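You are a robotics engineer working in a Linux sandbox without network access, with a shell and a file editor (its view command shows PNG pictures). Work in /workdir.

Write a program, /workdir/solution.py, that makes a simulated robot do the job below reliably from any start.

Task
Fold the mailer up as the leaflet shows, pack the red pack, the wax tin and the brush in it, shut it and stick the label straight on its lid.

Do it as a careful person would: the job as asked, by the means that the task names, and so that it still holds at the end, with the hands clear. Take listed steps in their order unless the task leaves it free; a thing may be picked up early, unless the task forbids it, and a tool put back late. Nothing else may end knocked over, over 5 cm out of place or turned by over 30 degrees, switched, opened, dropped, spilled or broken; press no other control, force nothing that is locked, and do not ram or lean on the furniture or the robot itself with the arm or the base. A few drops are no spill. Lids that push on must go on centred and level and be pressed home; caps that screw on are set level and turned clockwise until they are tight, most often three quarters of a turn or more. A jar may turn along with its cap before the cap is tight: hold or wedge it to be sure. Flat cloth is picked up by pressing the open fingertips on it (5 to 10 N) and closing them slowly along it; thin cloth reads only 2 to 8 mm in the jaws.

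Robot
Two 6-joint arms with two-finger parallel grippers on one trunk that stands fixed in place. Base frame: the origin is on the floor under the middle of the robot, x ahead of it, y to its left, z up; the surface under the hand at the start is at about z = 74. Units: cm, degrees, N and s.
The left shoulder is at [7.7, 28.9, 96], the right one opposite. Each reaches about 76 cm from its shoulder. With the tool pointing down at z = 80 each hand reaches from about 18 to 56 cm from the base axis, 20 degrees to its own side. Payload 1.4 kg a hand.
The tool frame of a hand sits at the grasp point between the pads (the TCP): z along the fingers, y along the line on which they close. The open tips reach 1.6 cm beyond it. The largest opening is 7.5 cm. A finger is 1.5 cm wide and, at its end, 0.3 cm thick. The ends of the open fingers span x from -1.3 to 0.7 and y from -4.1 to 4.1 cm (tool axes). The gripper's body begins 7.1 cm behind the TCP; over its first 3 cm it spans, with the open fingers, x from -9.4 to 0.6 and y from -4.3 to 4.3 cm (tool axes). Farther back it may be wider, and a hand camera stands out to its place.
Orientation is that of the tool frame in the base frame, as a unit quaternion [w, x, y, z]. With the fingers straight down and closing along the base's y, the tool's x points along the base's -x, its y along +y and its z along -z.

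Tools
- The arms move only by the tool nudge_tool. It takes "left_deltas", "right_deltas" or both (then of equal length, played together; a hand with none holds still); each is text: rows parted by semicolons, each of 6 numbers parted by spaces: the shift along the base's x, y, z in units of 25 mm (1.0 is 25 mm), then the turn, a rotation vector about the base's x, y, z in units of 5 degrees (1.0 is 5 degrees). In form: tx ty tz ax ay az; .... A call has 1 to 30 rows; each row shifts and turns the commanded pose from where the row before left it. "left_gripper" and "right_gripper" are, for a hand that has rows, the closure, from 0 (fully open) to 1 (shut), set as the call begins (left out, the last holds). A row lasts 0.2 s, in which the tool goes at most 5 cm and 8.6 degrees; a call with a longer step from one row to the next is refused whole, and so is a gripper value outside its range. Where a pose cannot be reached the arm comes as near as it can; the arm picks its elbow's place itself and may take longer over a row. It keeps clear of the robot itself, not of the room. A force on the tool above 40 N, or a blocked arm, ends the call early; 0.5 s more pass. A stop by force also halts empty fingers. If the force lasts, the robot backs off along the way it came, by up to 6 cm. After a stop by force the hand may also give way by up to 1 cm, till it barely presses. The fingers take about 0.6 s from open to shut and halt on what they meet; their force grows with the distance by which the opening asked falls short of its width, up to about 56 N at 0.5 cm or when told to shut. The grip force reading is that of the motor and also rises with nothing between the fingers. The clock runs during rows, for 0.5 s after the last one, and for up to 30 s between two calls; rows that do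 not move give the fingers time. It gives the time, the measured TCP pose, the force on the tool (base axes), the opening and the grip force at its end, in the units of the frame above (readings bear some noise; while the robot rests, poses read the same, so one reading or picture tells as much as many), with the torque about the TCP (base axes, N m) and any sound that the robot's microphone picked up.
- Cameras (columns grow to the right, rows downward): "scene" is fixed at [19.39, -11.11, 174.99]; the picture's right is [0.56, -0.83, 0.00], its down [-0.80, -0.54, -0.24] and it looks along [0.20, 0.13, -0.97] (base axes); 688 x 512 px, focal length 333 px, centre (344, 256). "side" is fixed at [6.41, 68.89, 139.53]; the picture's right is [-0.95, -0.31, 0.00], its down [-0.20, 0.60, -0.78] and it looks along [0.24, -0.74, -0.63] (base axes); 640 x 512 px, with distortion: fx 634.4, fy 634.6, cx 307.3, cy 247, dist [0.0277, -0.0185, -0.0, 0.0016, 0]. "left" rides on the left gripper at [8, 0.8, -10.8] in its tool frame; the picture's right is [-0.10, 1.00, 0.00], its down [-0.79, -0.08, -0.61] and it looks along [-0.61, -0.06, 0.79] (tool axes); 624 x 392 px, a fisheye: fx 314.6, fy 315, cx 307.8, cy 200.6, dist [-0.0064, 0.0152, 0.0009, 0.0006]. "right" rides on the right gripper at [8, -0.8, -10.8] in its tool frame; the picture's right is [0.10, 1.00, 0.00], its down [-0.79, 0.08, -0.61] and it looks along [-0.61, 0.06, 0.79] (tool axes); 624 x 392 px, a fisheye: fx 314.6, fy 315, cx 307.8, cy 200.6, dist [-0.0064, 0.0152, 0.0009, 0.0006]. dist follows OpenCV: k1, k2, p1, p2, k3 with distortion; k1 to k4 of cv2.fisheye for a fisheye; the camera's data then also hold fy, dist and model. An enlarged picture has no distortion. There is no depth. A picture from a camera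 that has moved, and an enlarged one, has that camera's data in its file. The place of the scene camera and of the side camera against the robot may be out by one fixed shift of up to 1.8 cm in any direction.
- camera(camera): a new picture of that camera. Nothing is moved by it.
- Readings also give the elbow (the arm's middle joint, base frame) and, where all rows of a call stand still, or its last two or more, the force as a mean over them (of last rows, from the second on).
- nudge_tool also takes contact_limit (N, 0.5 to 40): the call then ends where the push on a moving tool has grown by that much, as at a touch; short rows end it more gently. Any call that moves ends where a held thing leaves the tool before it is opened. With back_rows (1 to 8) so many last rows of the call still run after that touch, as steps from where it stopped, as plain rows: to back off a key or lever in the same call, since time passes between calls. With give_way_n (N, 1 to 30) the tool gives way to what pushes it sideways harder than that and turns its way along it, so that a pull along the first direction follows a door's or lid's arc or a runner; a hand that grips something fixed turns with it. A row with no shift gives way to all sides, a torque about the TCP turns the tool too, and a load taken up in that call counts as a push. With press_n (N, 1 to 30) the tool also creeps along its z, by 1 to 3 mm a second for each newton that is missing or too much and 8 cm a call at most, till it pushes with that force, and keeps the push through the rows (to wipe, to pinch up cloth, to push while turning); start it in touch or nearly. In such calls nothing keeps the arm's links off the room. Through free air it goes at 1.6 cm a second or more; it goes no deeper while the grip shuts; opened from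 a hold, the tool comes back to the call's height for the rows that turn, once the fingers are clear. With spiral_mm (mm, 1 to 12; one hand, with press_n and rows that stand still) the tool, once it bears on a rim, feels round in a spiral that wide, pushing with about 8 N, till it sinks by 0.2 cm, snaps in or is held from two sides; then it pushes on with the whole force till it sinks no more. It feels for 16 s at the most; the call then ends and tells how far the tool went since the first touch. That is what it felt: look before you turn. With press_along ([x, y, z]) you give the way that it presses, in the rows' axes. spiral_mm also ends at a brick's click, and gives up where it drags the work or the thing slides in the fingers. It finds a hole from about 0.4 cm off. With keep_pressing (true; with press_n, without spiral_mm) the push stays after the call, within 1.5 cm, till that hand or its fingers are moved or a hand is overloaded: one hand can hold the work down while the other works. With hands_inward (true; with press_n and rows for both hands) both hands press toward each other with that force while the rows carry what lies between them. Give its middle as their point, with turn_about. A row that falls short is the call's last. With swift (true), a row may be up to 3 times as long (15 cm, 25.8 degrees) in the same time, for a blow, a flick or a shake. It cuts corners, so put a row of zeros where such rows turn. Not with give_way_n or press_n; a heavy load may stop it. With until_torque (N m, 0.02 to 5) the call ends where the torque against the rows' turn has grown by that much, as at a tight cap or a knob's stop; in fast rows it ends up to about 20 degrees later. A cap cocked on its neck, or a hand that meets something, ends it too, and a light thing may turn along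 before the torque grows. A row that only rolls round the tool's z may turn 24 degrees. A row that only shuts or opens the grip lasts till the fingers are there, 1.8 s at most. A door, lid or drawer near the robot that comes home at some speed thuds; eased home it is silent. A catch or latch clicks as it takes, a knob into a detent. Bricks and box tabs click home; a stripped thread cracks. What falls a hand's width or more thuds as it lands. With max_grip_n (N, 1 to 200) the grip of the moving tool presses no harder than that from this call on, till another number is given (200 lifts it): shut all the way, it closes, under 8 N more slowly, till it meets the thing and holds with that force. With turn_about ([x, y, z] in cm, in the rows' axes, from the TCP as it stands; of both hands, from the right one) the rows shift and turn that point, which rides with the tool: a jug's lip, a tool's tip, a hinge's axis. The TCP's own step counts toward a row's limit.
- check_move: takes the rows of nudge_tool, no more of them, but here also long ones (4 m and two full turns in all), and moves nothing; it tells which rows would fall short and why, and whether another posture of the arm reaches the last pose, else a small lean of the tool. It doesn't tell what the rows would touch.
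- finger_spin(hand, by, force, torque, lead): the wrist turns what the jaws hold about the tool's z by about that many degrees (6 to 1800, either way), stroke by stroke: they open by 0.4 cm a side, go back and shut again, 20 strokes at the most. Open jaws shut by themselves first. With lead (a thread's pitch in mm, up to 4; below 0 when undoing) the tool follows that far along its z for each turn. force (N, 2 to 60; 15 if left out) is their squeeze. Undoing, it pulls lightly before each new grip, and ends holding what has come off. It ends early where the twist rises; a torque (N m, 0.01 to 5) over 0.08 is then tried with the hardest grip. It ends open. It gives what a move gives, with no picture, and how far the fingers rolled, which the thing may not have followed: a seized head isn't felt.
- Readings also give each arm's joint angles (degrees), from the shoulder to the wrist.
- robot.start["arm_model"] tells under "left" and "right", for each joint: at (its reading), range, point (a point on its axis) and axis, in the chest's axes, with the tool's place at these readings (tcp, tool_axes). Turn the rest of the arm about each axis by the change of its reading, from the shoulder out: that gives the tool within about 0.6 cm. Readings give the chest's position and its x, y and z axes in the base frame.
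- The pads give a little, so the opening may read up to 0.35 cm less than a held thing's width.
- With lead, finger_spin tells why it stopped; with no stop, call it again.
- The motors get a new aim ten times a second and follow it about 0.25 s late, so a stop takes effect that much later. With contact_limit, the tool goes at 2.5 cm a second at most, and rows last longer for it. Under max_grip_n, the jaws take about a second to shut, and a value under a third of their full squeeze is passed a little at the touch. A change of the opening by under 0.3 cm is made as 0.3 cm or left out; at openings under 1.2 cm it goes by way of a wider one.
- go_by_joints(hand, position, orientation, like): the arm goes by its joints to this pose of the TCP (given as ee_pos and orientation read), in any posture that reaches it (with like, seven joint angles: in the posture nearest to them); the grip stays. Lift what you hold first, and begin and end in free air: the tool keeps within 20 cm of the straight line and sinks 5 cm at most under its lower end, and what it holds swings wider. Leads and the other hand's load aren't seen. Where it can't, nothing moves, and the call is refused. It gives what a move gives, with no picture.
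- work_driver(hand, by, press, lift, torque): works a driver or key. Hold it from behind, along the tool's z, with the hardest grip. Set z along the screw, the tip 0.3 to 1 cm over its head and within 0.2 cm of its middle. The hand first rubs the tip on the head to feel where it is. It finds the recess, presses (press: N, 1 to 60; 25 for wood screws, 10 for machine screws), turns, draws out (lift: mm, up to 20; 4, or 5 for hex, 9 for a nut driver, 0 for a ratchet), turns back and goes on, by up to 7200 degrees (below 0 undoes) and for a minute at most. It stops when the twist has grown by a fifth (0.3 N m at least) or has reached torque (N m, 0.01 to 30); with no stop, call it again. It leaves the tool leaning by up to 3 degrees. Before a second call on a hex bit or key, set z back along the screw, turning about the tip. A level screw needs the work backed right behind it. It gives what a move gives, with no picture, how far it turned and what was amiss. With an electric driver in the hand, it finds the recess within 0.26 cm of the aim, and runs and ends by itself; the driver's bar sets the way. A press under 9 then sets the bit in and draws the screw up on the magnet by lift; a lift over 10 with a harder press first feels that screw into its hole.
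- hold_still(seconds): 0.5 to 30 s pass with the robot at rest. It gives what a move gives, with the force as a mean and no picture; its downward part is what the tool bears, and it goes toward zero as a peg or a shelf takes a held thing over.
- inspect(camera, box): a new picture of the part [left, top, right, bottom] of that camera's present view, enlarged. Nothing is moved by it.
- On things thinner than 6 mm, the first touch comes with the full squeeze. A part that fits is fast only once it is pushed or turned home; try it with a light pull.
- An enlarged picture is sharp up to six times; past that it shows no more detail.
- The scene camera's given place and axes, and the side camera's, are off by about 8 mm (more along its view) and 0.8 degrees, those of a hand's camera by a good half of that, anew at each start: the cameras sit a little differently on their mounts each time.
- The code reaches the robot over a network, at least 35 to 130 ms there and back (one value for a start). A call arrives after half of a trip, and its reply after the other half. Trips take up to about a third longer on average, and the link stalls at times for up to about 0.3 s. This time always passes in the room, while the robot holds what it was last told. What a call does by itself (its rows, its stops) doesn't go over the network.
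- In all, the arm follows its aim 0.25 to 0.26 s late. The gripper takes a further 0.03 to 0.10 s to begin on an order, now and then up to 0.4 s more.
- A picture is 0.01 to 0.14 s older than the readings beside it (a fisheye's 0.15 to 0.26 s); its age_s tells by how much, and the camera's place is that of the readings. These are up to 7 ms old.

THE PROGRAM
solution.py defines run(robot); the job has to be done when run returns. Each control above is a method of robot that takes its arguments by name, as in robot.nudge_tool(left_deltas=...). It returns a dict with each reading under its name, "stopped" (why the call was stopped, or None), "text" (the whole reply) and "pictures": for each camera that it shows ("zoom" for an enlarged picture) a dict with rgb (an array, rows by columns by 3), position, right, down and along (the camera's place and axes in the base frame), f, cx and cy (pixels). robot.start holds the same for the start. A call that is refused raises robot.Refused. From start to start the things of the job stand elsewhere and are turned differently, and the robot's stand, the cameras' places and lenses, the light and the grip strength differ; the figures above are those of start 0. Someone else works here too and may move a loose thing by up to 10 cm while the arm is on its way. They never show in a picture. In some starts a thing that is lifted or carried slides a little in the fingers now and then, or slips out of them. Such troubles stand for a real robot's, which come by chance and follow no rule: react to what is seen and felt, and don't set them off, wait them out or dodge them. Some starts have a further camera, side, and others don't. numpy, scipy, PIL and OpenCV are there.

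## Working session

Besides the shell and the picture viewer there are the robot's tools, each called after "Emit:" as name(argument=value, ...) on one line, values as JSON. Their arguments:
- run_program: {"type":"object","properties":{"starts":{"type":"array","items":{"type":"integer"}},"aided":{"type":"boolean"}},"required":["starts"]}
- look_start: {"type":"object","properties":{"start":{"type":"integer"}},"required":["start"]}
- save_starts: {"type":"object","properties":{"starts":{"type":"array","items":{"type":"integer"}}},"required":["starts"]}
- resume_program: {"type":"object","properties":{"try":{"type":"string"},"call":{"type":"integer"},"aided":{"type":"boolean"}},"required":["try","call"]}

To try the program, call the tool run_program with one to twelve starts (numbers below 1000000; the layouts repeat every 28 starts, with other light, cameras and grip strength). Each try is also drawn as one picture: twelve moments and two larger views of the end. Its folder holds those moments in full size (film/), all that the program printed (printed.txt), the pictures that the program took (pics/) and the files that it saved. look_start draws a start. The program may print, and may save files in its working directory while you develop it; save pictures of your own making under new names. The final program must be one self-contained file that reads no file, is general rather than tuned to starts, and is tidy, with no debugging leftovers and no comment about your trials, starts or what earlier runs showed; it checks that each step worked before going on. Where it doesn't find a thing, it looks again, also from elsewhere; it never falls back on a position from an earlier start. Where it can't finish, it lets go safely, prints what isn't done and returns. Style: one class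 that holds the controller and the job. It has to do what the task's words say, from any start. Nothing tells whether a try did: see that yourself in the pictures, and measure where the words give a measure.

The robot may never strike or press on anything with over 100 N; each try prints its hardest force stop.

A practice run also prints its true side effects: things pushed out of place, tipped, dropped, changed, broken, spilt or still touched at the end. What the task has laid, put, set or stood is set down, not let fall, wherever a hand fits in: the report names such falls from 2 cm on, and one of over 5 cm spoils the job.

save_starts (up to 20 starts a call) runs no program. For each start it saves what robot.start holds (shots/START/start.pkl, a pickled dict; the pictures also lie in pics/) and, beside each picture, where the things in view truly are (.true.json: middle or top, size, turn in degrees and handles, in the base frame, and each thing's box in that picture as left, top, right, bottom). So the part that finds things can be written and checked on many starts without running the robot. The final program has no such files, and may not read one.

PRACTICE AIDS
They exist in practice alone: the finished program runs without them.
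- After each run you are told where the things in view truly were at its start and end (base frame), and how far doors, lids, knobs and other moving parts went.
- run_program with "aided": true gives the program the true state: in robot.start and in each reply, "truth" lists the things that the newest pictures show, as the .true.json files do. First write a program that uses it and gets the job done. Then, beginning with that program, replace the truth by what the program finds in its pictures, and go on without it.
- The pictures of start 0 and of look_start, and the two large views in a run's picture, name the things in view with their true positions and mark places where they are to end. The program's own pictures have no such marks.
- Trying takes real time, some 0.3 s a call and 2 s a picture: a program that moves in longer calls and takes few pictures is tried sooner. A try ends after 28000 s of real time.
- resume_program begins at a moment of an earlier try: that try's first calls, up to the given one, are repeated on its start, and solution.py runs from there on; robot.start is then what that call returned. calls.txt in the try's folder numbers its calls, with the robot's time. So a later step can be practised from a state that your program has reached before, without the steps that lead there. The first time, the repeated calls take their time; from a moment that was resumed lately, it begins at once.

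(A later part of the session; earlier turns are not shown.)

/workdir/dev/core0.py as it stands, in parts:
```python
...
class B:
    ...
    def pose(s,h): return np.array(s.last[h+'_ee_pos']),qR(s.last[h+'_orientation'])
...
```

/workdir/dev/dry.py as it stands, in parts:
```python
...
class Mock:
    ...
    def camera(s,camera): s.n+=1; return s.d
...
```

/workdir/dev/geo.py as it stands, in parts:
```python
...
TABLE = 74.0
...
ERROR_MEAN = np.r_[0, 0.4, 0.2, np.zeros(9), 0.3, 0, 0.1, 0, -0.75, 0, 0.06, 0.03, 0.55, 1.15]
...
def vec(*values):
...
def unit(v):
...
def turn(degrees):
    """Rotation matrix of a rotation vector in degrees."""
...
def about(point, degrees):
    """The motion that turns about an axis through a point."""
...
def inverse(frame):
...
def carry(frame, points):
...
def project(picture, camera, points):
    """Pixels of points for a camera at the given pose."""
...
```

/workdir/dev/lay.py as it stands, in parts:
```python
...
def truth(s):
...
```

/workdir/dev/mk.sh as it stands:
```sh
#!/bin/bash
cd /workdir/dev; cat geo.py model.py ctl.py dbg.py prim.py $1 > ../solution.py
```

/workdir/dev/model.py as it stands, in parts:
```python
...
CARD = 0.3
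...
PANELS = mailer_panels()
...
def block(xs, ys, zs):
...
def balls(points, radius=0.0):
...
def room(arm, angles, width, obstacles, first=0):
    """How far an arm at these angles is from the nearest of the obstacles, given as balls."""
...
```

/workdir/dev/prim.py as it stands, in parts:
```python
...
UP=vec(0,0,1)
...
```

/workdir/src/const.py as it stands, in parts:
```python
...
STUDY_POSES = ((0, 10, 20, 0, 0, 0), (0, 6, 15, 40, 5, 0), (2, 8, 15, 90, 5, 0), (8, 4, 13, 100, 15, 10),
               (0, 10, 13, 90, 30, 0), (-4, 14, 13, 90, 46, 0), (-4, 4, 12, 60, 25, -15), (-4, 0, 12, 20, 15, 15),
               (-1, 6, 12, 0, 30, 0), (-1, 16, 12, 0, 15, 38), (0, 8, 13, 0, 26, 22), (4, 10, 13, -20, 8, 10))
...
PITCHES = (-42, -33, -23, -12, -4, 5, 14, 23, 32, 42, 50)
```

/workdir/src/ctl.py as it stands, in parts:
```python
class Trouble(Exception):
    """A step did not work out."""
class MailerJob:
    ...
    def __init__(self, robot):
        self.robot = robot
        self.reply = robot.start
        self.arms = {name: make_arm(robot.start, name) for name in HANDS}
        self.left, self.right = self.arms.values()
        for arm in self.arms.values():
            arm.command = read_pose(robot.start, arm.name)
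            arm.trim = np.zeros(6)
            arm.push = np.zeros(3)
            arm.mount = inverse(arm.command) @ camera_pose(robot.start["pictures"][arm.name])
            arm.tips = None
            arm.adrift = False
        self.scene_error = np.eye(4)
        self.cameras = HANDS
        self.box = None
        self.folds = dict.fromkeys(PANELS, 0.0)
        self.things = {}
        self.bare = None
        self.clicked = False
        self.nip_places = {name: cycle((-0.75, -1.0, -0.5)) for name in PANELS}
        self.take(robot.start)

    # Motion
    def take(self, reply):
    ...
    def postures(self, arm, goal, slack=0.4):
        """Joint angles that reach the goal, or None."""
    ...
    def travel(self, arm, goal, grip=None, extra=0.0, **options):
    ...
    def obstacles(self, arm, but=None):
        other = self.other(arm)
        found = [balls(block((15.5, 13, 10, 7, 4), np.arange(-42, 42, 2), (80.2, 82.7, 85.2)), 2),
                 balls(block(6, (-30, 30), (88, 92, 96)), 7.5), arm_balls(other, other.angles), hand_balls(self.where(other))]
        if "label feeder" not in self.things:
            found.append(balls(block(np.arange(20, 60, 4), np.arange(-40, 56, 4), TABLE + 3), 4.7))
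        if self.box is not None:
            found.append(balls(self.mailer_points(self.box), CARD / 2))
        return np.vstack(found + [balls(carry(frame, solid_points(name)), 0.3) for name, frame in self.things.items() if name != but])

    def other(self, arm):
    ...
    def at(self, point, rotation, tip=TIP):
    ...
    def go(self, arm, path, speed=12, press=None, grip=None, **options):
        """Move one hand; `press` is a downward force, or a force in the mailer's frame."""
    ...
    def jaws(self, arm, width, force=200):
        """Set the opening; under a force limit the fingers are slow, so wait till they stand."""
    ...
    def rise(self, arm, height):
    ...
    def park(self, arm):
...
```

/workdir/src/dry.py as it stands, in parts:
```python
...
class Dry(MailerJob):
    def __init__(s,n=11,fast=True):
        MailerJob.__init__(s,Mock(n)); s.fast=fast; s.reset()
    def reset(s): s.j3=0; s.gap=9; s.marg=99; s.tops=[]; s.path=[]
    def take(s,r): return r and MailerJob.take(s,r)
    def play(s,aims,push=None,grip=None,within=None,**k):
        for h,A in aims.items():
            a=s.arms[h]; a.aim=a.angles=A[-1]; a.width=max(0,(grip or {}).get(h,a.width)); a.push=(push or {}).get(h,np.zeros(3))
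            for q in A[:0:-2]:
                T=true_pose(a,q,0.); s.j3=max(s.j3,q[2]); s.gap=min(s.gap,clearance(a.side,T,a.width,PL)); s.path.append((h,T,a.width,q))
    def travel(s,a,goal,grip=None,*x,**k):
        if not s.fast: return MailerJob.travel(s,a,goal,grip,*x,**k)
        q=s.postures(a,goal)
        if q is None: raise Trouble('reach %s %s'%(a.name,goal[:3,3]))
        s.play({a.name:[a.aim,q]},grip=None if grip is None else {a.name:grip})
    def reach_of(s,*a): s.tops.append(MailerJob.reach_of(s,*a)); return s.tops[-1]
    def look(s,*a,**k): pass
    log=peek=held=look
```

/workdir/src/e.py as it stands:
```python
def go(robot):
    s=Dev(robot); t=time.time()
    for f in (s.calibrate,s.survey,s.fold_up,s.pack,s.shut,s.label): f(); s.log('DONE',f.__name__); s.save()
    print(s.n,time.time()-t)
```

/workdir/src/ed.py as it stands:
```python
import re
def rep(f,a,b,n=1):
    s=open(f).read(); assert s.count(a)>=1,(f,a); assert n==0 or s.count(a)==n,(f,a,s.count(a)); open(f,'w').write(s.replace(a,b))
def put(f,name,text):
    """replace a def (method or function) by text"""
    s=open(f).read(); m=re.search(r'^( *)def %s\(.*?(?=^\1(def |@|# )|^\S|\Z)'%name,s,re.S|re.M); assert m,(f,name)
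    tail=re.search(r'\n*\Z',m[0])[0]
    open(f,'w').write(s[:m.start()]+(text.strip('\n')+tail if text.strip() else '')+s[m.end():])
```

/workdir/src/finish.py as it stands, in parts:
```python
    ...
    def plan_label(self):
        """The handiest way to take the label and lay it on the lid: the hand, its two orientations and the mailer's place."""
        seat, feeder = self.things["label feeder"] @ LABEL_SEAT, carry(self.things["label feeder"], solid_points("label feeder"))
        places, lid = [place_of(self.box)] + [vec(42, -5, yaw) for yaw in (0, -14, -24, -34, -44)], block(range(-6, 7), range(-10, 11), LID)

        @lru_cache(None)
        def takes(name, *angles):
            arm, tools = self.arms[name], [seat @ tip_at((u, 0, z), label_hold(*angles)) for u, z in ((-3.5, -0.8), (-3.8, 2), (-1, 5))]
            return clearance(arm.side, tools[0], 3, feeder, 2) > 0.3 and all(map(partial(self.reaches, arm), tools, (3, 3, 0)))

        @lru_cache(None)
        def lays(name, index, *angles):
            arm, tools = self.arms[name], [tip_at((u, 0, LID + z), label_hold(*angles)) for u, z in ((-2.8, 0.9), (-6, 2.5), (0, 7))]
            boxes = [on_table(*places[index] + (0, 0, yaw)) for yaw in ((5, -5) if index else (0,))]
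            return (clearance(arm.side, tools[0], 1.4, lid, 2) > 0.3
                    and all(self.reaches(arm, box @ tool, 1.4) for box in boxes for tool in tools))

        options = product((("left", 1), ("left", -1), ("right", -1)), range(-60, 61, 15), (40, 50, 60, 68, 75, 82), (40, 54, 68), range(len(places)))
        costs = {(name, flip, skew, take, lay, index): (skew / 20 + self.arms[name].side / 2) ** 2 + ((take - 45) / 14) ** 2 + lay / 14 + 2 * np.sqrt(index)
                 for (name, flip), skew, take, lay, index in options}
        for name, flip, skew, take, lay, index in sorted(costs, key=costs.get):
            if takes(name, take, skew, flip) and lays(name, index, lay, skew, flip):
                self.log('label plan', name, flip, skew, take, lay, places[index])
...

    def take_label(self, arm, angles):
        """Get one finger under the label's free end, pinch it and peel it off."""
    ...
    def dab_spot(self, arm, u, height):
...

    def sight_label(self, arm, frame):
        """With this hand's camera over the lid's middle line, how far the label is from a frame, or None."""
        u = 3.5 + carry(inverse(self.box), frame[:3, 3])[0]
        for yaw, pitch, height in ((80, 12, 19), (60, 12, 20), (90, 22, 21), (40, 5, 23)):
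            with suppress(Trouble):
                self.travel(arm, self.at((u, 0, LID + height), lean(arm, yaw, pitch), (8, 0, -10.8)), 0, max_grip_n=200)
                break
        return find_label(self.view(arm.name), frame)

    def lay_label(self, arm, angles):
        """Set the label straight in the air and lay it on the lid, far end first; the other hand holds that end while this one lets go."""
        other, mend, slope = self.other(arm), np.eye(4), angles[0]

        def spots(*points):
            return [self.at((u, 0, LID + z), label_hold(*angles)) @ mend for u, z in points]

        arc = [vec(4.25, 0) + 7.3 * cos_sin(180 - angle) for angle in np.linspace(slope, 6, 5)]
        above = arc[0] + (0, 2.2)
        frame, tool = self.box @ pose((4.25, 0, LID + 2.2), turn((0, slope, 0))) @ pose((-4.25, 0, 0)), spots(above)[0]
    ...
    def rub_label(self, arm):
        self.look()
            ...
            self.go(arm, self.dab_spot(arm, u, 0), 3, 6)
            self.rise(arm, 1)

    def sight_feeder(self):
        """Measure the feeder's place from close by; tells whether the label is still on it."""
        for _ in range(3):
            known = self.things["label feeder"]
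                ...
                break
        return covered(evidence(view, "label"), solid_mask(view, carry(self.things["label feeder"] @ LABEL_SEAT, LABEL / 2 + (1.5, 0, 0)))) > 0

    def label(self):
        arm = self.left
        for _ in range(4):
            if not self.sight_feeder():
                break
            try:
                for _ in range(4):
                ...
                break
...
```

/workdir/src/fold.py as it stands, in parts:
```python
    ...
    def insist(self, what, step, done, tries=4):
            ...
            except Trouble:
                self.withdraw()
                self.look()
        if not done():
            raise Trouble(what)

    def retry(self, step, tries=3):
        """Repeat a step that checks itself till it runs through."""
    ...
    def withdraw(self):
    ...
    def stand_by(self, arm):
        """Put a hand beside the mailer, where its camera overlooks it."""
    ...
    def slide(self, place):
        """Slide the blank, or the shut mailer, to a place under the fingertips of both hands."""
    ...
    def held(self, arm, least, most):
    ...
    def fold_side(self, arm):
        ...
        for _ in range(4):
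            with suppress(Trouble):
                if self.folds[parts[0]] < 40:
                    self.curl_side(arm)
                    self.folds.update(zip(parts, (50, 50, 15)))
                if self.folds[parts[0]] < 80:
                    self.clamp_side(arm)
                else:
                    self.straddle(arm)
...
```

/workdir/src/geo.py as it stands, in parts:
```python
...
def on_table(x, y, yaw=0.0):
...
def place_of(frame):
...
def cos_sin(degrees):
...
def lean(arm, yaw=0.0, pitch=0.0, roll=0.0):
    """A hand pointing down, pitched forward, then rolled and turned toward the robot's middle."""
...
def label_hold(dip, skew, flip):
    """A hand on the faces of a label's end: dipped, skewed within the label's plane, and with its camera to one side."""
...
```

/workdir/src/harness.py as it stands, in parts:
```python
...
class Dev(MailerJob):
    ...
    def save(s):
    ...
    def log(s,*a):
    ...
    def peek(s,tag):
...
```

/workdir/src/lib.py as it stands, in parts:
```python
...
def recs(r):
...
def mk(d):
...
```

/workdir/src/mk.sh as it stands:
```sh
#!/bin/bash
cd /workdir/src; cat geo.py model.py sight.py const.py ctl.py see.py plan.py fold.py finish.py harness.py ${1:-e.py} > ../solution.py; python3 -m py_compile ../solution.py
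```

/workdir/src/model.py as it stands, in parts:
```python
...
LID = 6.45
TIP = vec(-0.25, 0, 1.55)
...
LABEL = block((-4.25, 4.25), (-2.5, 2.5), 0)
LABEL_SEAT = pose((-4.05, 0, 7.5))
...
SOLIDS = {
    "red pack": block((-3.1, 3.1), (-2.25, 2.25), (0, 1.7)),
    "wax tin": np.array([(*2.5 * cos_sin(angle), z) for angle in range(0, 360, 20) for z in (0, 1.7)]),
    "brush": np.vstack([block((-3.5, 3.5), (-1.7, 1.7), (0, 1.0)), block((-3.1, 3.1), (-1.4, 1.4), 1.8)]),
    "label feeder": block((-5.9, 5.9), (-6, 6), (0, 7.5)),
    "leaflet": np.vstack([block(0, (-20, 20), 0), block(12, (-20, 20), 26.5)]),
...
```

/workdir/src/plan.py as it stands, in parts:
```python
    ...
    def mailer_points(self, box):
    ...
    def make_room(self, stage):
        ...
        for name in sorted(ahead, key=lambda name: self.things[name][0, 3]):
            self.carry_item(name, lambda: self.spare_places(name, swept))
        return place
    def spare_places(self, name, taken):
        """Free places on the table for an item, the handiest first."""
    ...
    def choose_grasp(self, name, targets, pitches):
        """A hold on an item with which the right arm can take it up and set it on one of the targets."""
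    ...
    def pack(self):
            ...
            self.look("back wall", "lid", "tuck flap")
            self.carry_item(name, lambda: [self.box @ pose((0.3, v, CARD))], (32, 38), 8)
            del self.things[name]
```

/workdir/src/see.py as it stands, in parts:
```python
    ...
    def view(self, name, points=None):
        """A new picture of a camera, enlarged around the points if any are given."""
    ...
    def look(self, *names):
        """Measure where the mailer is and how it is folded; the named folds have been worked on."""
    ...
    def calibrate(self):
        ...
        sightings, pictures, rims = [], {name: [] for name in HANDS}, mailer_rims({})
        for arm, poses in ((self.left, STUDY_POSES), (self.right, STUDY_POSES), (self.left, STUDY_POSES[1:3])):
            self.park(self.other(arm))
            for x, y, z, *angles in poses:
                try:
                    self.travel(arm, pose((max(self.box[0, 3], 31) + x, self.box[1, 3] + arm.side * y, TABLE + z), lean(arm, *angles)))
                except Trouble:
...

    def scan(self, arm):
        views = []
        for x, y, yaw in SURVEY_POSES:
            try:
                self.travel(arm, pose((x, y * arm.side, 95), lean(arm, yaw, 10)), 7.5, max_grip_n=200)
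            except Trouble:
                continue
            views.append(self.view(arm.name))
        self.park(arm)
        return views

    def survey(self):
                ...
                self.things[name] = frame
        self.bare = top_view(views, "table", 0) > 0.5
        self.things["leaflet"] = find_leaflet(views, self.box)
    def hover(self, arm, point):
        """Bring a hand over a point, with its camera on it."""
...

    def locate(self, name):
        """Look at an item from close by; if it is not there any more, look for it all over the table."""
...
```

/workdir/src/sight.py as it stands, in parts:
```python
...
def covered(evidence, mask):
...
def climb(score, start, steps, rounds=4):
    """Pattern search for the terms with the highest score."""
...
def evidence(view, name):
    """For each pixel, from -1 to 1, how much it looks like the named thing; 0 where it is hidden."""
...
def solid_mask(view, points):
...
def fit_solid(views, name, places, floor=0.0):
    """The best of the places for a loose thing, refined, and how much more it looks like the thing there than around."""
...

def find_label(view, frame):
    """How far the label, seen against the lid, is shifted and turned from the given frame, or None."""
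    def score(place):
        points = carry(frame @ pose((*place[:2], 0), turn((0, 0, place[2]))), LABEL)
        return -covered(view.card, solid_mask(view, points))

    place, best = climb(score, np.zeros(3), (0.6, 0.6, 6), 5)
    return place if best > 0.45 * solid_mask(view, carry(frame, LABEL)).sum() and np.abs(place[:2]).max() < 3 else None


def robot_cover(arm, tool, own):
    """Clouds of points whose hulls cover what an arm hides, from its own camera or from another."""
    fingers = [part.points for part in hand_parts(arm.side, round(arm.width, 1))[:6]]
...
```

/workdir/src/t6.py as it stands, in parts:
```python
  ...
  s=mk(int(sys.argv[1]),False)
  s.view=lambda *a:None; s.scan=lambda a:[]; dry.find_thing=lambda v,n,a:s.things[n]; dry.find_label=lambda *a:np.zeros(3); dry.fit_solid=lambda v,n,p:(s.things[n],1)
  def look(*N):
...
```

View /workdir/tmp/a.png

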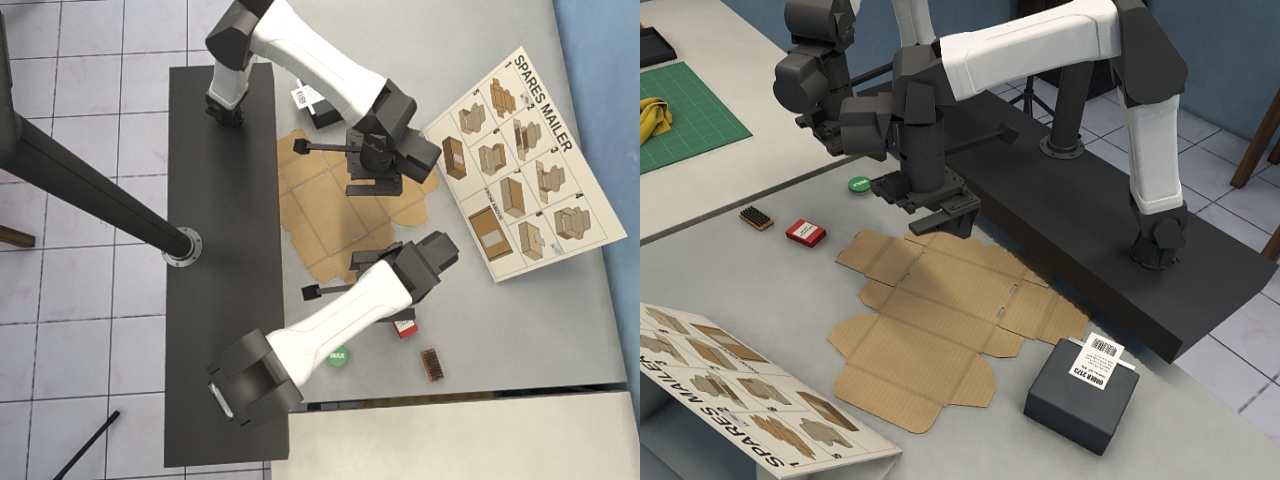

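```bash
cd /workdir/src; cat > p_.py <<'EOF'
from ed import *
rep('finish.py','(40, 50, 60, 68, 75, 82)','(40, 50, 60, 68, 75, 82, 88)')
rep('see.py','''        for arm, poses in ((self.left, STUDY_POSES), (self.right, STUDY_POSES), (self.left, STUDY_POSES[1:3])):
            self.park(self.other(arm))
''','''        for arm, poses in ((self.left, STUDY_POSES), (self.right, STUDY_POSES), (self.left, STUDY_POSES[1:3])):
            self.park(self.other(arm))
            middle = vec(max(self.box[0, 3], 31), arm.side * max(arm.side * self.box[1, 3], -11), TABLE)
''')
rep('see.py','''pose((max(self.box[0, 3], 31) + x, self.box[1, 3] + arm.side * y, TABLE + z), lean(arm, *angles))''','''pose(middle + (x, arm.side * y, z), lean(arm, *angles))''')
rep('see.py','''        self.bare = top_view''','''        if "label feeder" not in self.things:
            raise Trouble("the label feeder was not found")
        self.bare = top_view''')
rep('see.py','''            try:
                self.travel(arm, pose((x, y * arm.side, 95), lean(arm, yaw, 10)), 7.5, max_grip_n=200)
            except Trouble:
                continue
            views.append(self.view(arm.name))
''','''            with suppress(Trouble):
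                self.travel(arm, pose((x, y * arm.side, 95), lean(arm, yaw, 10)) @ aside, 7.5, max_grip_n=200)
                views.append(self.view(arm.name))
        if self.folds["back wall"] > 80:
            self.hover(arm, carry(self.box, (-1, 0, 3)))
            views.append(self.view(arm.name))
''')
rep('see.py','''    def scan(self, arm):
        views = []
''','''    def scan(self, arm):
        """Views of this arm's half of the table, each time from somewhat other places."""
        views, aside = [], pose(next(self.scan_shifts))
''')
rep('ctl.py','''        self.take(robot.start)
''','''        self.scan_shifts = cycle(((0, 0, 0), (0, 0, 0), (0, 5, -4), (4, -4, -2), (-4, 0, -5)))
        self.take(robot.start)
''')
put('plan.py','carry_item','''
    def packed(self, name):
        return self.folds["left outer wall"] > 80 and np.all(np.abs(inverse(self.box) @ self.things[name])[:2, 3] < (5, 8.5))

    def set_down(self, arm, tool, height):
        self.travel(arm, pose(height * UP) @ tool, extra=1.5, within=0.2)
        self.go(arm, pose(1.2 * UP) @ tool, 6)
        self.go(arm, pose(0.1 * UP) @ tool, 3)

    def carry_item(self, name, targets, pitches=PITCHES, height=4):
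        """Take an item up and set it down on one of `targets()`, by way of a spare place if no one hold suits both."""
        arm, size = self.right, 2 * SOLIDS[name][:, 1].max()
        for _ in range(8):
            self.locate(name)
            if self.packed(name):
                return
            direct = self.choose_grasp(name, targets(), pitches)
            plan = direct or self.choose_grasp(name, self.spare_places(name, self.mailer_points(self.box)), PITCHES)
            if plan is None:
                break
            tool, target, grasp, width = plan
            try:
                self.travel(arm, pose(UP) @ tool @ pose(-2.5 * UP), width, max_grip_n=200, within=0.2)
                if self.has_moved(name):
                    continue
                self.go(arm, tool, 5)
                self.jaws(arm, 0, 14 if name == "red pack" else 28)
                self.held(arm, size - 0.7, size + 0.35)
                del self.things[name]
                self.go(arm, pose(UP) @ tool @ pose(-3.5 * UP), 8)
                self.set_down(arm, target @ grasp, height)
                self.held(arm, size - 0.7, size + 0.6)
                self.things[name] = target
            except Trouble:
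                direct = None
                if name not in self.things and arm.width > 1:
                    self.set_down(arm, tool, 4)
            self.jaws(arm, arm.width + 1)
            self.rise(arm, height)
            if direct:
                return
        raise Trouble("the %s could not be moved" % name)
''')
rep('plan.py','''            self.carry_item(name, lambda: [self.box @ pose((0.3, v, CARD))], (32, 38), 8)''','''            self.retry(partial(self.carry_item, name, lambda: [self.box @ pose((0.3, v, CARD))], (32, 38), 8), 2)''')
rep('see.py','''    def locate(self, name):''','''    def has_moved(self, name):
        """Whether the right hand's camera misses an item at the place where it was seen."""
        frame, share = fit_solid([self.view("right")], name, [place_of(self.things[name])])
        self.log('there', name, round(share, 2), (frame - self.things[name])[:2, 3].round(1))
        return share < 0.12 or np.linalg.norm((frame - self.things[name])[:2, 3]) > 1.2

    def locate(self, name):''')
open('finish.py','a').write('''
    def run(self):
        steps = (("measuring the blank", partial(self.retry, self.calibrate)), ("finding the things", partial(self.retry, self.survey)),
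                 ("folding the mailer", self.fold_up), ("packing it", self.pack), ("shutting it", self.shut), ("labelling it", self.label))
        for index, (_, step) in enumerate(steps):
            try:
                step()
                self.log('DONE', _); self.save()
            except Trouble as trouble:
                print("Stopped: %s. Not done: %s." % (trouble, ", ".join(name for name, _ in steps[index:])))
                self.withdraw()
                break
        for arm in self.arms.values():
            with suppress(Trouble):
                self.park(arm)
''')
rep('ctl.py','self.box = None','self.box = on_table(33, 0)')
rep('ctl.py','''        if self.box is not None:
            found.append(balls(self.mailer_points(self.box), CARD / 2))
''','''        found.append(balls(self.mailer_points(self.box), CARD / 2))
''')
rep('fold.py','''                self.withdraw()
                self.look()

    def let_go''','''                self.withdraw()
                with suppress(Trouble):
                    self.look()

    def let_go''')
open('e.py','w').write('''def go(robot):
    Dev.MAXT=99; Dev.MAXTR=10
    s=Dev(robot); t=time.time(); s.run(); print(s.n,round(time.time()-t))
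''')
EOF
python3 p_.py; ./mk.sh; sed -i 's/log=peek=held=look/log=peek=held=save=has_moved=look/' dry.py; sed -i 's/s.view=lambda \*a:None;/s.view=lambda *a:None; s.sight_feeder=lambda:1; s.seat_tabs=lambda a:setattr(s,"clicked",True);/; s/^        if .ear. in n or n==.front wall.: .*/&\n        if n=="tuck flap" and s.folds["lid"]>40 and len(N)>1: s.folds[n]=50/' t6.py; for n in 3 23 4; do timeout 500 python3 t6.py $n 2>&1 | tail -4 | cut -c1-400 & done; wait
```

```text
  File "<string>", line 895, in travel
  File "<string>", line 837, in route
  File "<string>", line 2030, in _init
RuntimeError: too many troubles
[29. -4.  0.] 143 4.1 | left back ear [29. -4.  0.] 125 4.5 | left back ear [29. -4.  0.] 142 3.3 | left back ear [29. -4.  0.] 141 3.3 | right back ear [29. -4.  0.] 130 4.2 | right back ear [29. -4.  0.] 144 3.1 | right back ear [29. -4.  0.] 143 3.1 | [31. -8.  0.] 143 3.3 | [31. -8.  0.] 142 7.1 | [31. -8.  0.] 116 2.6 47.0 | [35. -2.  0.] 142 5.7 | [35. -2.  0.] 129 9 | [35. -2.  0.] 139 2.5 
back wall lid tuck flap [39. -7.  0.] 102 9 | back wall lid tuck flap [39. -7.  0.] 110 4.6 | back wall lid tuck flap [39. -7.  0.] 122 4.6 | pack 14.437794822
lid tuck flap [39. -7.  0.] 130 4.6 | lid tuck flap left lid wing [39. -7.  0.] 104 9 | tuck flap [39. -7.  0.] 136 9 65 | lid tuck flap [39. -7.  0.] 137 9 | tuck flap [39. -7.  0.] 137 8.7 | lid tuck flap [39. -7.  0.] 137 9 | tuck flap [39. -7.  0.] 145 4.2 | lid [39. -7.  0.] 152 3.6 | shut 16.105562779
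[ 42.  -4. -24.] 117 7.9 | [ 42.  -4. -24.] 150 5.0 | label 18.533477499
[29. -4.  0.] 143 4.1 | left back ear [29. -4.  0.] 131 4.5 | left back ear [29. -4.  0.] 142 3.3 | left back ear [29. -4.  0.] 141 3.3 | right back ear [29. -4.  0.] 130 4.2 | right back ear [29. -4.  0.] 144 3.1 | right back ear [29. -4.  0.] 143 3.1 | [31. -8.  0.] 143 4.1 | [31. -8.  0.] 142 7.1 | [31. -8.  0.] 116 2.6 47.0 | [35. -2.  0.] 142 5.7 | [35. -2.  0.] 129 9 | [35. -2.  0.] 139 2.5 
back wall lid tuck flap [39. -7.  0.] 102 9 | back wall lid tuck flap [39. -7.  0.] 113 4.6 | back wall lid tuck flap [39. -7.  0.] 122 4.6 | pack 19.425661134
lid tuck flap [39. -7.  0.] 130 4.6 | lid tuck flap left lid wing [39. -7.  0.] 104 9 | tuck flap [39. -7.  0.] 136 9 65 | lid tuck flap [39. -7.  0.] 137 9 | tuck flap [39. -7.  0.] 137 8.7 | lid tuck flap [39. -7.  0.] 137 9 | tuck flap [39. -7.  0.] 145 4.2 | lid [39. -7.  0.] 152 3.6 | shut 21.009897734
[39. -7.  0.] 149 2.9 | label 21.98780784
```

```bash
cd /workdir/src; cat > p_.py <<'EOF'
from ed import *
rep('see.py','''        for arm in self.arms.values():
            self.travel(arm, pose((33, 30''','''        self.folds = dict.fromkeys(PANELS, 0.0)
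        for arm in self.arms.values():
            arm.errors = ERROR_MEAN
            self.travel(arm, pose((33, 30''')
EOF
python3 p_.py; ./mk.sh; rm -f ../tmp/log.txt; timeout 500 python3 t6.py 3 2>&1 | tail -12 | cut -c1-300; grep Trouble ../tmp/log.txt | head -5
```

```text
True
[29. -4.  0.] 143 4.1 | left back ear [29. -4.  0.] 131 4.5 | left back ear [29. -4.  0.] 142 3.3 | left back ear [29. -4.  0.] 141 3.3 | right back ear [29. -4.  0.] 130 4.2 | right back ear [29. -4.  0.] 144 3.1 | right back ear [29. -4.  0.] 143 3.1 | [31. -8.  0.] 143 4.1 | [31. -8.  0.] 142 7.1
back wall lid tuck flap [39. -7.  0.] 102 9 | back wall lid tuck flap [39. -7.  0.] 113 4.6 | back wall lid tuck flap [39. -7.  0.] 122 4.6 | pack 19.070766333
lid tuck flap [39. -7.  0.] 130 4.6 | lid tuck flap left lid wing [39. -7.  0.] 104 9 | tuck flap [39. -7.  0.] 136 9 65 | lid tuck flap [39. -7.  0.] 137 9 | tuck flap [39. -7.  0.] 137 8.7 | lid tuck flap [39. -7.  0.] 137 9 | tuck flap [39. -7.  0.] 145 4.2 | lid [39. -7.  0.] 152 3.6 | shut 20.7
[39. -7.  0.] 149 2.9 | label 21.762741197grep: ../tmp/log.txt: No such file or directory
```

```bash
cd /workdir/src; rm -f ../tmp/log.txt; timeout 500 python3 t6.py 23 2>&1 | tail -22 | grep -v '^ *[~^]' | cut -c1-200; grep Trouble ../tmp/log.txt | head -5
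```

```text
True
[30. -4.  0.] 139 5.1 | left back ear [30. -4.  0.] 128 6.9 | left back ear [30. -4.  0.] 138 4.0 | left back ear [30. -4.  0.] 138 4.0 | right back ear [30. -4.  0.] 127 5.1 | right back ear [30. -4.
back wall lid tuck flap [40. -6.  0.] 102 9 | back wall lid tuck flap [40. -6.  0.] 113 5.1 | back wall lid tuck flap [40. -6.  0.] 118 5.1 | pack 14.972727195
lid tuck flap [40. -6.  0.] 134 5.1 | lid tuck flap left lid wing [40. -6.  0.] 102 9 | tuck flap [40. -6.  0.] 137 9 65 | lid tuck flap [40. -6.  0.] 137 9 | tuck flap [40. -6.  0.] 137 9 | lid tuck 
[40. -6.  0.] 151 0.9 | Traceback (most recent call last):
  File "/workdir/src/t6.py", line 24, in <module>
    for f in (s.fold_up,s.pack,s.shut,s.label): f(); print(f.__name__,time.process_time())
  File "<string>", line 1941, in label
  File "<string>", line 1865, in sight_label
  File "/workdir/src/dry.py", line 19, in travel
    if not s.fast: return MailerJob.travel(s,a,goal,grip,*x,**k)
  File "<string>", line 895, in travel
  File "<string>", line 837, in route
  File "<string>", line 2032, in _init
RuntimeError: too many troubles
  Trouble the left arm cannot reach [ 48. -16.  91.] travel
  Trouble the left arm cannot reach [ 51. -15.  92.] travel
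  Trouble the left arm cannot reach [ 46. -17.  94.] travel
  Trouble the left arm cannot reach [ 53. -12.  93.] travel
  Trouble the left arm cannot reach [ 45. -16.  91.] travel
```

```bash
cd /workdir/src; cat > p_.py <<'EOF'
from ed import *
rep('finish.py','''        u = 3.5 + carry(inverse(self.box), frame[:3, 3])[0]
        for yaw, pitch, height in ((80, 12, 19), (60, 12, 20), (90, 22, 21), (40, 5, 23)):
            with suppress(Trouble):
                self.travel(arm, self.at((u, 0, LID + height), lean(arm, yaw, pitch), (8, 0, -10.8)), 0, max_grip_n=200)
''','''        u = 6 + carry(inverse(self.box), frame[:3, 3])[0]
        for yaw, pitch in ((90, -22), (110, -18), (70, -25), (130, -12)):
            with suppress(Trouble):
                self.travel(arm, self.at((u, 0, LID + 21), turn((0, -10, 0)) @ lean(arm, yaw, pitch), (8, 0, -10.8)), 0, max_grip_n=200)
''')
put('sight.py','find_label','''
def find_label(view, frame):
    """How far the label, seen against the lid, is shifted and turned from the given frame, or None."""
    def mask(place, border=0.0):
        return solid_mask(view, carry(frame @ pose((*place[:2], 0), turn((0, 0, place[2]))), LABEL + border * np.sign(LABEL)))

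    def score(place):
        return cv2.mean(view.card, mask(place, 0.7) - mask(place))[0] - cv2.mean(view.card, mask(place))[0]

    place, best = climb(score, max(block((0, -1.5, 1.5), (0, -1.5, 1.5), (0, -12, 12)), key=score), (0.6, 0.6, 6), 5)
    return place if best > 0.7 else None
''')
EOF
python3 p_.py; ./mk.sh; rm -f ../tmp/log.txt;  for n in 3 23 4 0; do timeout 500 python3 t6.py $n 2>&1 | tail -1 | cut -c1-400 & done; wait; cat ../tmp/log.txt; cat > t13.py <<'EOF'
from lib import *
for d in recs('119_3'):
    if d['n'] in (810,739,784): v=mk(d); print(d['n'],d['name'],find_label(v,on_table(41.5,-4.8,-3.2)@pose(LID*UP)))
    if d['n'] in (743,756):
        v=mk(d); F=fit_solid([v], "label feeder", place_of(d['things']['label feeder']) + block((0, -5, 5), (0, -5, 5), 0))[0]; print(place_of(F@LABEL_SEAT),covered(evidence(v, "label"), solid_mask(v, carry(F @ LABEL_SEAT, LABEL / 2 + (1.5, 0, 0)))), place_of(d['G']@on_table(43.4,37.8,25)))
EOF
python3 t13.py
```

```text
RuntimeError: too many troubles
RuntimeError: too many troubles
RuntimeError: too many troubles
[39. -7.  0.] 149 2.9 | label 22.052500478
  Trouble the left arm cannot reach [51. -9. 89.] travel
  Trouble the left arm cannot reach [ 49. -10.  89.] travel
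  Trouble the left arm cannot reach [52. -9. 89.] travel
  Trouble the right arm cannot reach [52. -4. 89.] travel
  Trouble the right arm cannot reach [51. -3. 89.] travel
  Trouble the left arm cannot reach [ 47. -10.  89.] travel
  Trouble the right arm cannot reach [52. -6. 89.] travel
  Trouble the right arm cannot reach [51. -4. 89.] travel
  Trouble the right arm cannot reach [50. -3. 89.] travel
  Trouble the left arm cannot reach [48. -9. 89.] travel
  Trouble the left arm cannot reach [48. -7. 89.] travel
  Trouble the left arm cannot reach [47. -8. 89.] travel
  Trouble the left arm cannot reach [49. -7. 89.] travel
  Trouble the left arm cannot reach [44. -8. 89.] travel
  Trouble the left arm cannot reach [46. -7. 89.] travel
739 scene None
[44.27 37.98 25.  ] 1136.0964477062225 [44.19 38.05 24.77]
[35.97 42.72 52.5 ] 2886.0 [44.19 38.05 24.77]
784 right [ 0.79 -0.19  3.  ]
810 scene [0.79 0.26 0.75]
```

```bash
cd /workdir/src; cat > p_.py <<'EOF'
from ed import *
put('finish.py','sight_label','''
    def sight_label(self, arm, frame):
        """With this hand's camera over the lid's middle line, how far the label is from a frame."""
        lens, u = vec(8, 0, -10.8), carry(inverse(self.box), frame[:3, 3])[0] + 7 * abs(frame[2, 0])
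        goals = [self.at((u, 0, LID + 19), lean(arm, *angles), lens) for angles in block((50, 75, 100, 125), (-25, -15, -5, 5), (0, 15, -15, -30))]
        goals.sort(key=lambda goal: unit(carry(inverse(goal), frame[:3, 3]) - lens) @ vec(0.3, 0, -0.95))
        for goal in goals:
            angles = self.postures(arm, goal, 0.1)
            if angles is not None and room(arm, angles, 2, self.obstacles(arm)) > 2:
                self.travel(arm, goal, 0, max_grip_n=200)
                self.log('sight', goals.index(goal) if 0 else '', project(self.robot.start["pictures"][arm.name], self.camera(arm), carry(frame, LABEL)).round().ravel(), angles.round())
                break
        miss = find_label(self.view(arm.name), frame)
        self.log('label', miss)
        if miss is None:
            raise Trouble("the label is not over the lid")
        return miss
''')
put('finish.py','lay_label','''
    def fetch_label(self):
        """Take the label and set it straight over the lid; gives the hand, and its pose for each place of the fingertips."""
        self.sight_feeder()
        for _ in range(4):
            arm, take, lay, place = self.plan_label()
            if np.allclose(place, place_of(self.box)):
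                break
            self.slide(place)
        self.stand_by(self.right)
        if arm is self.right:
            self.travel(self.left, pose((16, 62, 102), lean(self.left, -60, 5)))
        self.take_label(arm, take)

        def spot(u, z):
            return self.at((u, 0, LID + z), label_hold(*lay)) @ mend

        mend, arc = np.eye(4), [vec(4.25, 0) + 7.3 * cos_sin(180 - angle) for angle in np.linspace(lay[0], 6, 5)]
        self.travel(arm, spot(*arc[0] + (0, 5)), extra=2)
        self.look()
        frame, tool = self.box @ pose((4.25, 0, LID + 2.2), turn((0, lay[0], 0))) @ pose((-4.25, 0, 0)), spot(*arc[0] + (0, 2.2))
        self.go(arm, tool, 4, within=0.15)
        for _ in range(3):
            miss = self.sight_label(self.other(arm), frame)
            self.peek('air %s' % str(self.truth.get('label', {}).get('yaw')))
            mend = inverse(tool) @ frame @ inverse(pose((*miss[:2], 0), turn((0, 0, miss[2])))) @ inverse(frame) @ tool @ mend
            self.go(arm, tool @ mend, 4, within=0.15)
            if np.all(np.abs(miss) < (0.6, 0.8, 3)):
                break
        return arm, [spot(*point) for point in arc], [spot(*point) for point in ((-4, 1.4), (-5.2, 1.8), (-6, 2.5), (-8, 3.2))]

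    def lay_label(self, arm, down, away):
        """Lay the label on the lid, far end first; the other hand holds that end while this one lets go."""
        other = self.other(arm)
        with suppress(Trouble):
            self.go(arm, down, 3)
            self.travel(other, self.dab_spot(other, 3.1, 3), within=0.2)
            self.go(other, self.dab_spot(other, 3.1, 0), 3, 6)
        self.jaws(arm, 1.4)
        with suppress(Trouble):
            self.go(arm, away[:-1], 2)
            self.go(arm, away[-1], 2)
        self.peek('left it')
        self.stand_by(arm)
        self.rise(other, 3)
''')
rep('finish.py','gives the hand, and its pose for each place of the fingertips','gives the hand, its way down and its way off the label')
rep('finish.py','''        return covered(evidence(view, "label"), solid_mask(view, carry(self.things["label feeder"] @ LABEL_SEAT, LABEL / 2 + (1.5, 0, 0)))) > 0
''','')
rep('finish.py','''        """Measure the feeder's place from close by; tells whether the label is still on it."""
''','')
put('finish.py','label','''
    def label(self):
        arm, down, away = self.retry(self.fetch_label, 4)
        self.lay_label(arm, down, away)
        self.retry(partial(self.rub_label, self.other(arm)))
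''')
rep('finish.py','''            self.rise(arm, 1)
''','''            self.rise(arm, 1)
        if abs(self.sight_label(arm, self.box @ pose(LID * UP))[2]) > 6:
            raise Trouble("the label is not straight on the lid")
''')
EOF
python3 p_.py; ./mk.sh; rm -f ../tmp/log.txt; sed -i 's/s.sight_feeder=lambda:1;/s.sight_feeder=lambda:1; s.truth={}; s.log=lambda *a:a[0]=="sight" and print(*a,end=" ");/' t6.py; for n in 3 23 4 0; do timeout 500 python3 t6.py $n 2>&1 | tail -1 | cut -c1-400 & done; wait; cat ../tmp/log.txt
```

```text
[ 42.  -4. -24.] 117 7.9 | [ 42.  -4. -24.] 130 8.4 | [ 42.  -4. -24.] 150 5.0 | label 20.065447717
[40. -6.  0.] 120 0.9 | [40. -6.  0.] 151 7.6 | label 21.159148562
[39. -7.  0.] 149 8.6 | [39. -7.  0.] 99 2.9 | label 23.165026845
[38. -4.  0.] 130 2.8 | [38. -4.  0.] 154 4.8 | label 23.483368295cat: ../tmp/log.txt: No such file or directory
```

```bash
cd /workdir/src; grep -n "sight_feeder" t6.py | cut -c1-200; cat > t13.py <<'EOF'
from dry import *
s=Dry(3); lens=vec(8,0,-10.8)
for box,name in (((39,-7,0),'right'),((42,-4,-24),'right'),((42,-5,10),'right'),((40,-6,0),'left'),((42,-5,10),'left')):
  s.box=on_table(*box); arm=s.arms[name]; frame=s.box @ pose((4.25, 0, LID + 2.2), turn((0, 45, 0))) @ pose((-4.25, 0, 0))
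  for u,z in ((6,19),(6,16),(3,17)):
    A=block((25,50, 75, 100, 125), (-25, -15, -5, 5,15), (0, 15, -15, -30,30)); goals=[s.at((u, 0, LID + z), lean(arm, *a), lens) for a in A]
    o=np.argsort([unit(carry(inverse(g), frame[:3, 3]) - lens) @ vec(0.3, 0, -0.95) for g in goals])
    for k,i in enumerate(o):
        q=s.postures(arm,goals[i],0.1)
        if q is not None: print(box,name,u,z,k,A[i],q.round(),project(s.robot.start['pictures'][name],goals[i]@arm.mount,carry(frame,LABEL)).round().ravel(),carry(inverse(s.box)@goals[i],TIP).round()); break
EOF
python3 t13.py
```

```text
15:  s.view=lambda *a:None; s.sight_feeder=lambda:1; s.truth={}; s.log=lambda *a:a[0]=="sight" and print(*a,end=" "); s.seat_tabs=lambda a:setattr(s,"clicked",True); s.scan=lambda a:[]; dry.find_thing
(39, -7, 0) right 6 19 19 [125.  -5.   0.] [ 47.  46.  63.  72.  94. -78.] [509. 120. 378.   7. 424. 199. 314.  76.] [ 2.  6. 12.]
(39, -7, 0) right 6 16 11 [125. -15.  15.] [ 47.  56.  57.  84. 100. -78.] [473. 169. 301.  49. 383. 278. 229. 139.] [0. 2. 9.]
(39, -7, 0) right 3 17 3 [125. -15.   0.] [ 50.  45.  76.  64. 104. -74.] [491. 124. 331.  17. 386. 236. 261.  98.] [0. 4. 9.]
(42, -4, -24) right 6 19 56 [125.  -5. -15.] [ 43.  65.  28.  77. 102. -58.] [585. 155. 464.  26. 490. 226. 396.  88.] [ 5.  8. 13.]
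(42, -4, -24) right 6 16 43 [125.  15.   0.] [ 40.  68.  20.  84.  75. -60.] [ 574.   70.  416. -103.  458.  145.  328.  -23.] [-0.  9. 13.]
(42, -4, -24) right 3 17 27 [125.   5.   0.] [ 44.  65.  27.  84.  84. -56.] [511.  30. 346. -95. 395. 129. 269. -12.] [-2.  8. 12.]
(42, -5, 10) right 6 19 19 [125.  -5.   0.] [ 47.  52.  52.  76.  94. -88.] [509. 120. 378.   7. 424. 199. 314.  76.] [ 2.  6. 12.]
(42, -5, 10) right 6 16 21 [125.  -5.   0.] [ 47.  53.  58.  69.  94. -88.] [554. 152. 394.   6. 449. 246. 316.  87.] [2. 6. 9.]
(42, -5, 10) right 3 17 3 [125. -15.   0.] [ 50.  48.  71.  63. 104. -85.] [491. 124. 331.  17. 386. 236. 261.  98.] [0. 4. 9.]
(40, -6, 0) left 6 19 92 [125.  -5. -30.] [ 56.  67.  27.  59. 104. -71.] [ 62. 264. 138. 112. -44. 203.  66.  55.] [  7. -10.  14.]
(40, -6, 0) left 6 16 65 [125.  15. -15.] [ 53.  72.  14.  75.  77. -72.] [100. 187. 199.  -3. -28. 131. 103. -69.] [  2. -11.  13.]
(40, -6, 0) left 3 17 90 [125. -15. -30.] [ 59.  66.  37.  55. 115. -67.] [ 90. 280. 187. 120. -35. 182. 113.  47.] [ 6. -8. 11.]
(42, -5, 10) left 6 19 94 [125.   5. -30.] [ 52.  72.  14.  65.  97. -67.] [ 60. 223. 128.  64. -50. 175.  51.  12.] [  5. -11.  15.]
(42, -5, 10) left 6 16 92 [125.   5. -30.] [ 52.  65.  33.  52.  98. -66.] [ 54. 277. 129.  76. -84. 225.  35.  15.] [  5. -11.  12.]
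(42, -5, 10) left 3 17 81 [125.  15. -15.] [ 52.  71.  14.  74.  81. -63.] [ 141.  108.  246.  -57.    6.   36.  157. -129.] [ -1. -11.  14.]
```

```bash
cd /workdir/src; cat > p_.py <<'EOF'
from ed import *
put('finish.py','sight_label','''
    def sight_label(self, arm, frame):
        """With this hand's camera near the lid's middle line, how far the label is shifted and turned from a frame."""
        lens, u = vec(8, 0, -10.8), carry(inverse(self.box), frame[:3, 3])[0] + 5 * abs(frame[2, 0])
        obstacles, options = self.obstacles(arm), []
        for aside, angles in product((0, 4, 8), block((50, 75, 100, 125), (-25, -15, -5, 5), (0, 15, -15))):
            goal = self.at((u, arm.side * aside, LID + 19), lean(arm, *angles), lens)
            options.append((np.arccos(unit(carry(inverse(goal), frame[:3, 3]) - lens) @ vec(-0.3, 0, 0.95)) + aside / 30, goal))
        for _, goal in sorted(options, key=lambda option: option[0]):
            angles = self.postures(arm, goal, 0.1)
            if angles is not None and room(arm, angles, 2, obstacles) > 2:
                self.travel(arm, goal, 0, max_grip_n=200)
                self.log('sight', (inverse(self.box) @ self.camera(arm))[1, 3].round(), project(self.robot.start["pictures"][arm.name], self.camera(arm), carry(frame, LABEL)).round().ravel(), angles.round())
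                break
        miss = find_label([self.view(name, self.mailer_points(self.box)) for name in (*self.cameras[:-2], arm.name)], frame)
        self.log('label', miss)
        if miss is None:
            raise Trouble("the label is not over the lid")
        return miss[:3]
''')
put('sight.py','find_label','''
def find_label(views, frame):
    """How far the label, seen against the lid, is shifted, turned and sagging from the given frame, or None."""
    def contrast(view, terms):
        placed = frame @ about(LABEL[0], (0, terms[3], 0)) @ pose((*terms[:2], 0), turn((0, 0, terms[2])))
        inner, outer = (solid_mask(view, carry(placed, LABEL + border * np.sign(LABEL))) for border in (0, 0.7))
        return cv2.mean(view.card, outer & ~inner)[0] - cv2.mean(view.card, inner)[0]

    def score(terms):
        return sum(contrast(view, terms) for view in views) - (terms[3] / 80) ** 2

    starts = np.pad(block((0, -1.5, 1.5), (0, -1.5, 1.5), (0, -12, 12)), ((0, 0), (0, 1)))
    terms = climb(score, max(starts, key=score), (0.6, 0.6, 6, 6), 5)[0]
    return terms if max(contrast(view, terms) for view in views) > 0.7 else None
''')
EOF
python3 p_.py; ./mk.sh; rm -f ../tmp/log.txt; grep -n "def sight_label" *.py | head -3; sed -i 's/a\[0\]=="sight" and print(\*a,end=" ")/print(*a,end=" ") if a[0]=="sight" else 0/' t6.py; for n in 3 23 4 0; do timeout 500 python3 t6.py $n 2>&1 | tail -1 | cut -c1-400 & done; wait; cat ../tmp/log.txt
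```

```text
finish.py:184:    def sight_label(self, arm, frame):
p_.py:3:    def sight_label(self, arm, frame):
[ 42.  -4. -24.] 117 7.9 | [ 42.  -4. -24.] 130 8.4 | sight -9.0 [463.  -8. 299.  35. 487.  81. 345.  97.] [23. 65. 23. 84. 74. -0.] [ 42.  -4. -24.] 150 5.0 | sight -9.0 [342.  40. 232. 124. 378. 101. 279. 174.] [28. 60. 38. 84. 74.  1.] label 19.15754006
[40. -6.  0.] 120 0.9 | [40. -6.  0.] 151 7.6 | sight 7.0 [273. 134. 364.  51. 218.  91. 318.  -5.] [ 55.  37.  75.  52.  90. -71.] label 21.345243339
[39. -7.  0.] 149 8.6 | sight -8.0 [544.  24. 382.  50. 559. 119. 419. 118.] [ 28.  62.  29.  84.  88. -22.] [39. -7.  0.] 99 2.9 | sight -9.0 [343.  39. 232. 123. 379.  99. 280. 172.] [ 29.  54.  50.  84.  76. -22.] label 22.959809648
[38. -4.  0.] 130 2.8 | [38. -4.  0.] 154 4.8 | sight 7.0 [273. 134. 365.  51. 219.  90. 318.  -5.] [ 56.  30.  85.  48.  90. -70.] label 23.121972728cat: ../tmp/log.txt: No such file or directory
```

```bash
cd /workdir/src; cat > p_.py <<'EOF'
from ed import *
rep('finish.py','''        for aside, angles in product((0, 4, 8), block((50, 75, 100, 125), (-25, -15, -5, 5), (0, 15, -15))):
            goal = self.at((u, arm.side * aside, LID + 19), lean(arm, *angles), lens)''','''        for (ahead, aside), angles in product(((0, 0), (0, 4), (4, 4), (0, 8), (4, 8), (0, 14)), block((50, 75, 100, 125), (-25, -15, -5, 5), (0, 15, -15))):
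            goal = self.at((u + ahead, arm.side * aside, LID + 19), lean(arm, *angles), lens)''')
rep('finish.py','room(arm, angles, 2, obstacles) > 2:','room(arm, angles, 1, obstacles) > 1.3:')
EOF
python3 p_.py; ./mk.sh; rm -f ../tmp/log.txt; for n in 3 23 4 0; do timeout 500 python3 t6.py $n 2>&1 | tail -1 | cut -c1-400 & done; wait; cat ../tmp/log.txt
```

```text
[ 42.  -4. -24.] 117 7.9 | [ 42.  -4. -24.] 130 8.4 | sight -9.0 [463.  -8. 299.  35. 487.  81. 345.  97.] [23. 65. 23. 84. 74. -0.] [ 42.  -4. -24.] 150 5.0 | sight -9.0 [342.  40. 232. 124. 378. 101. 279. 174.] [28. 60. 38. 84. 74.  1.] label 19.595513014
[39. -7.  0.] 149 8.6 | sight -4.0 [554. 101. 404.   5. 488. 191. 370.  87.] [ 42.  38.  74.  53.  93. -59.] [39. -7.  0.] 99 2.9 | sight -5.0 [396.  -1. 274.  75. 435.  71. 320. 137.] [ 35.  59.  39.  84.  90. -15.] label 22.80458775
[40. -6.  0.] 120 0.9 | [40. -6.  0.] 151 7.6 | sight 7.0 [273. 134. 364.  51. 218.  91. 318.  -5.] [ 55.  37.  75.  52.  90. -71.] label 23.76560139
[38. -4.  0.] 130 2.8 | sight 14.0 [104. 314. 181. 230.  72. 261. 173. 174.] [ 39.  55.  43.  69.  99. -37.] [38. -4.  0.] 154 4.8 | sight 7.0 [273. 134. 365.  51. 219.  90. 318.  -5.] [ 56.  30.  85.  48.  90. -70.] label 24.66016633
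cat: ../tmp/log.txt: No such file or directory
```

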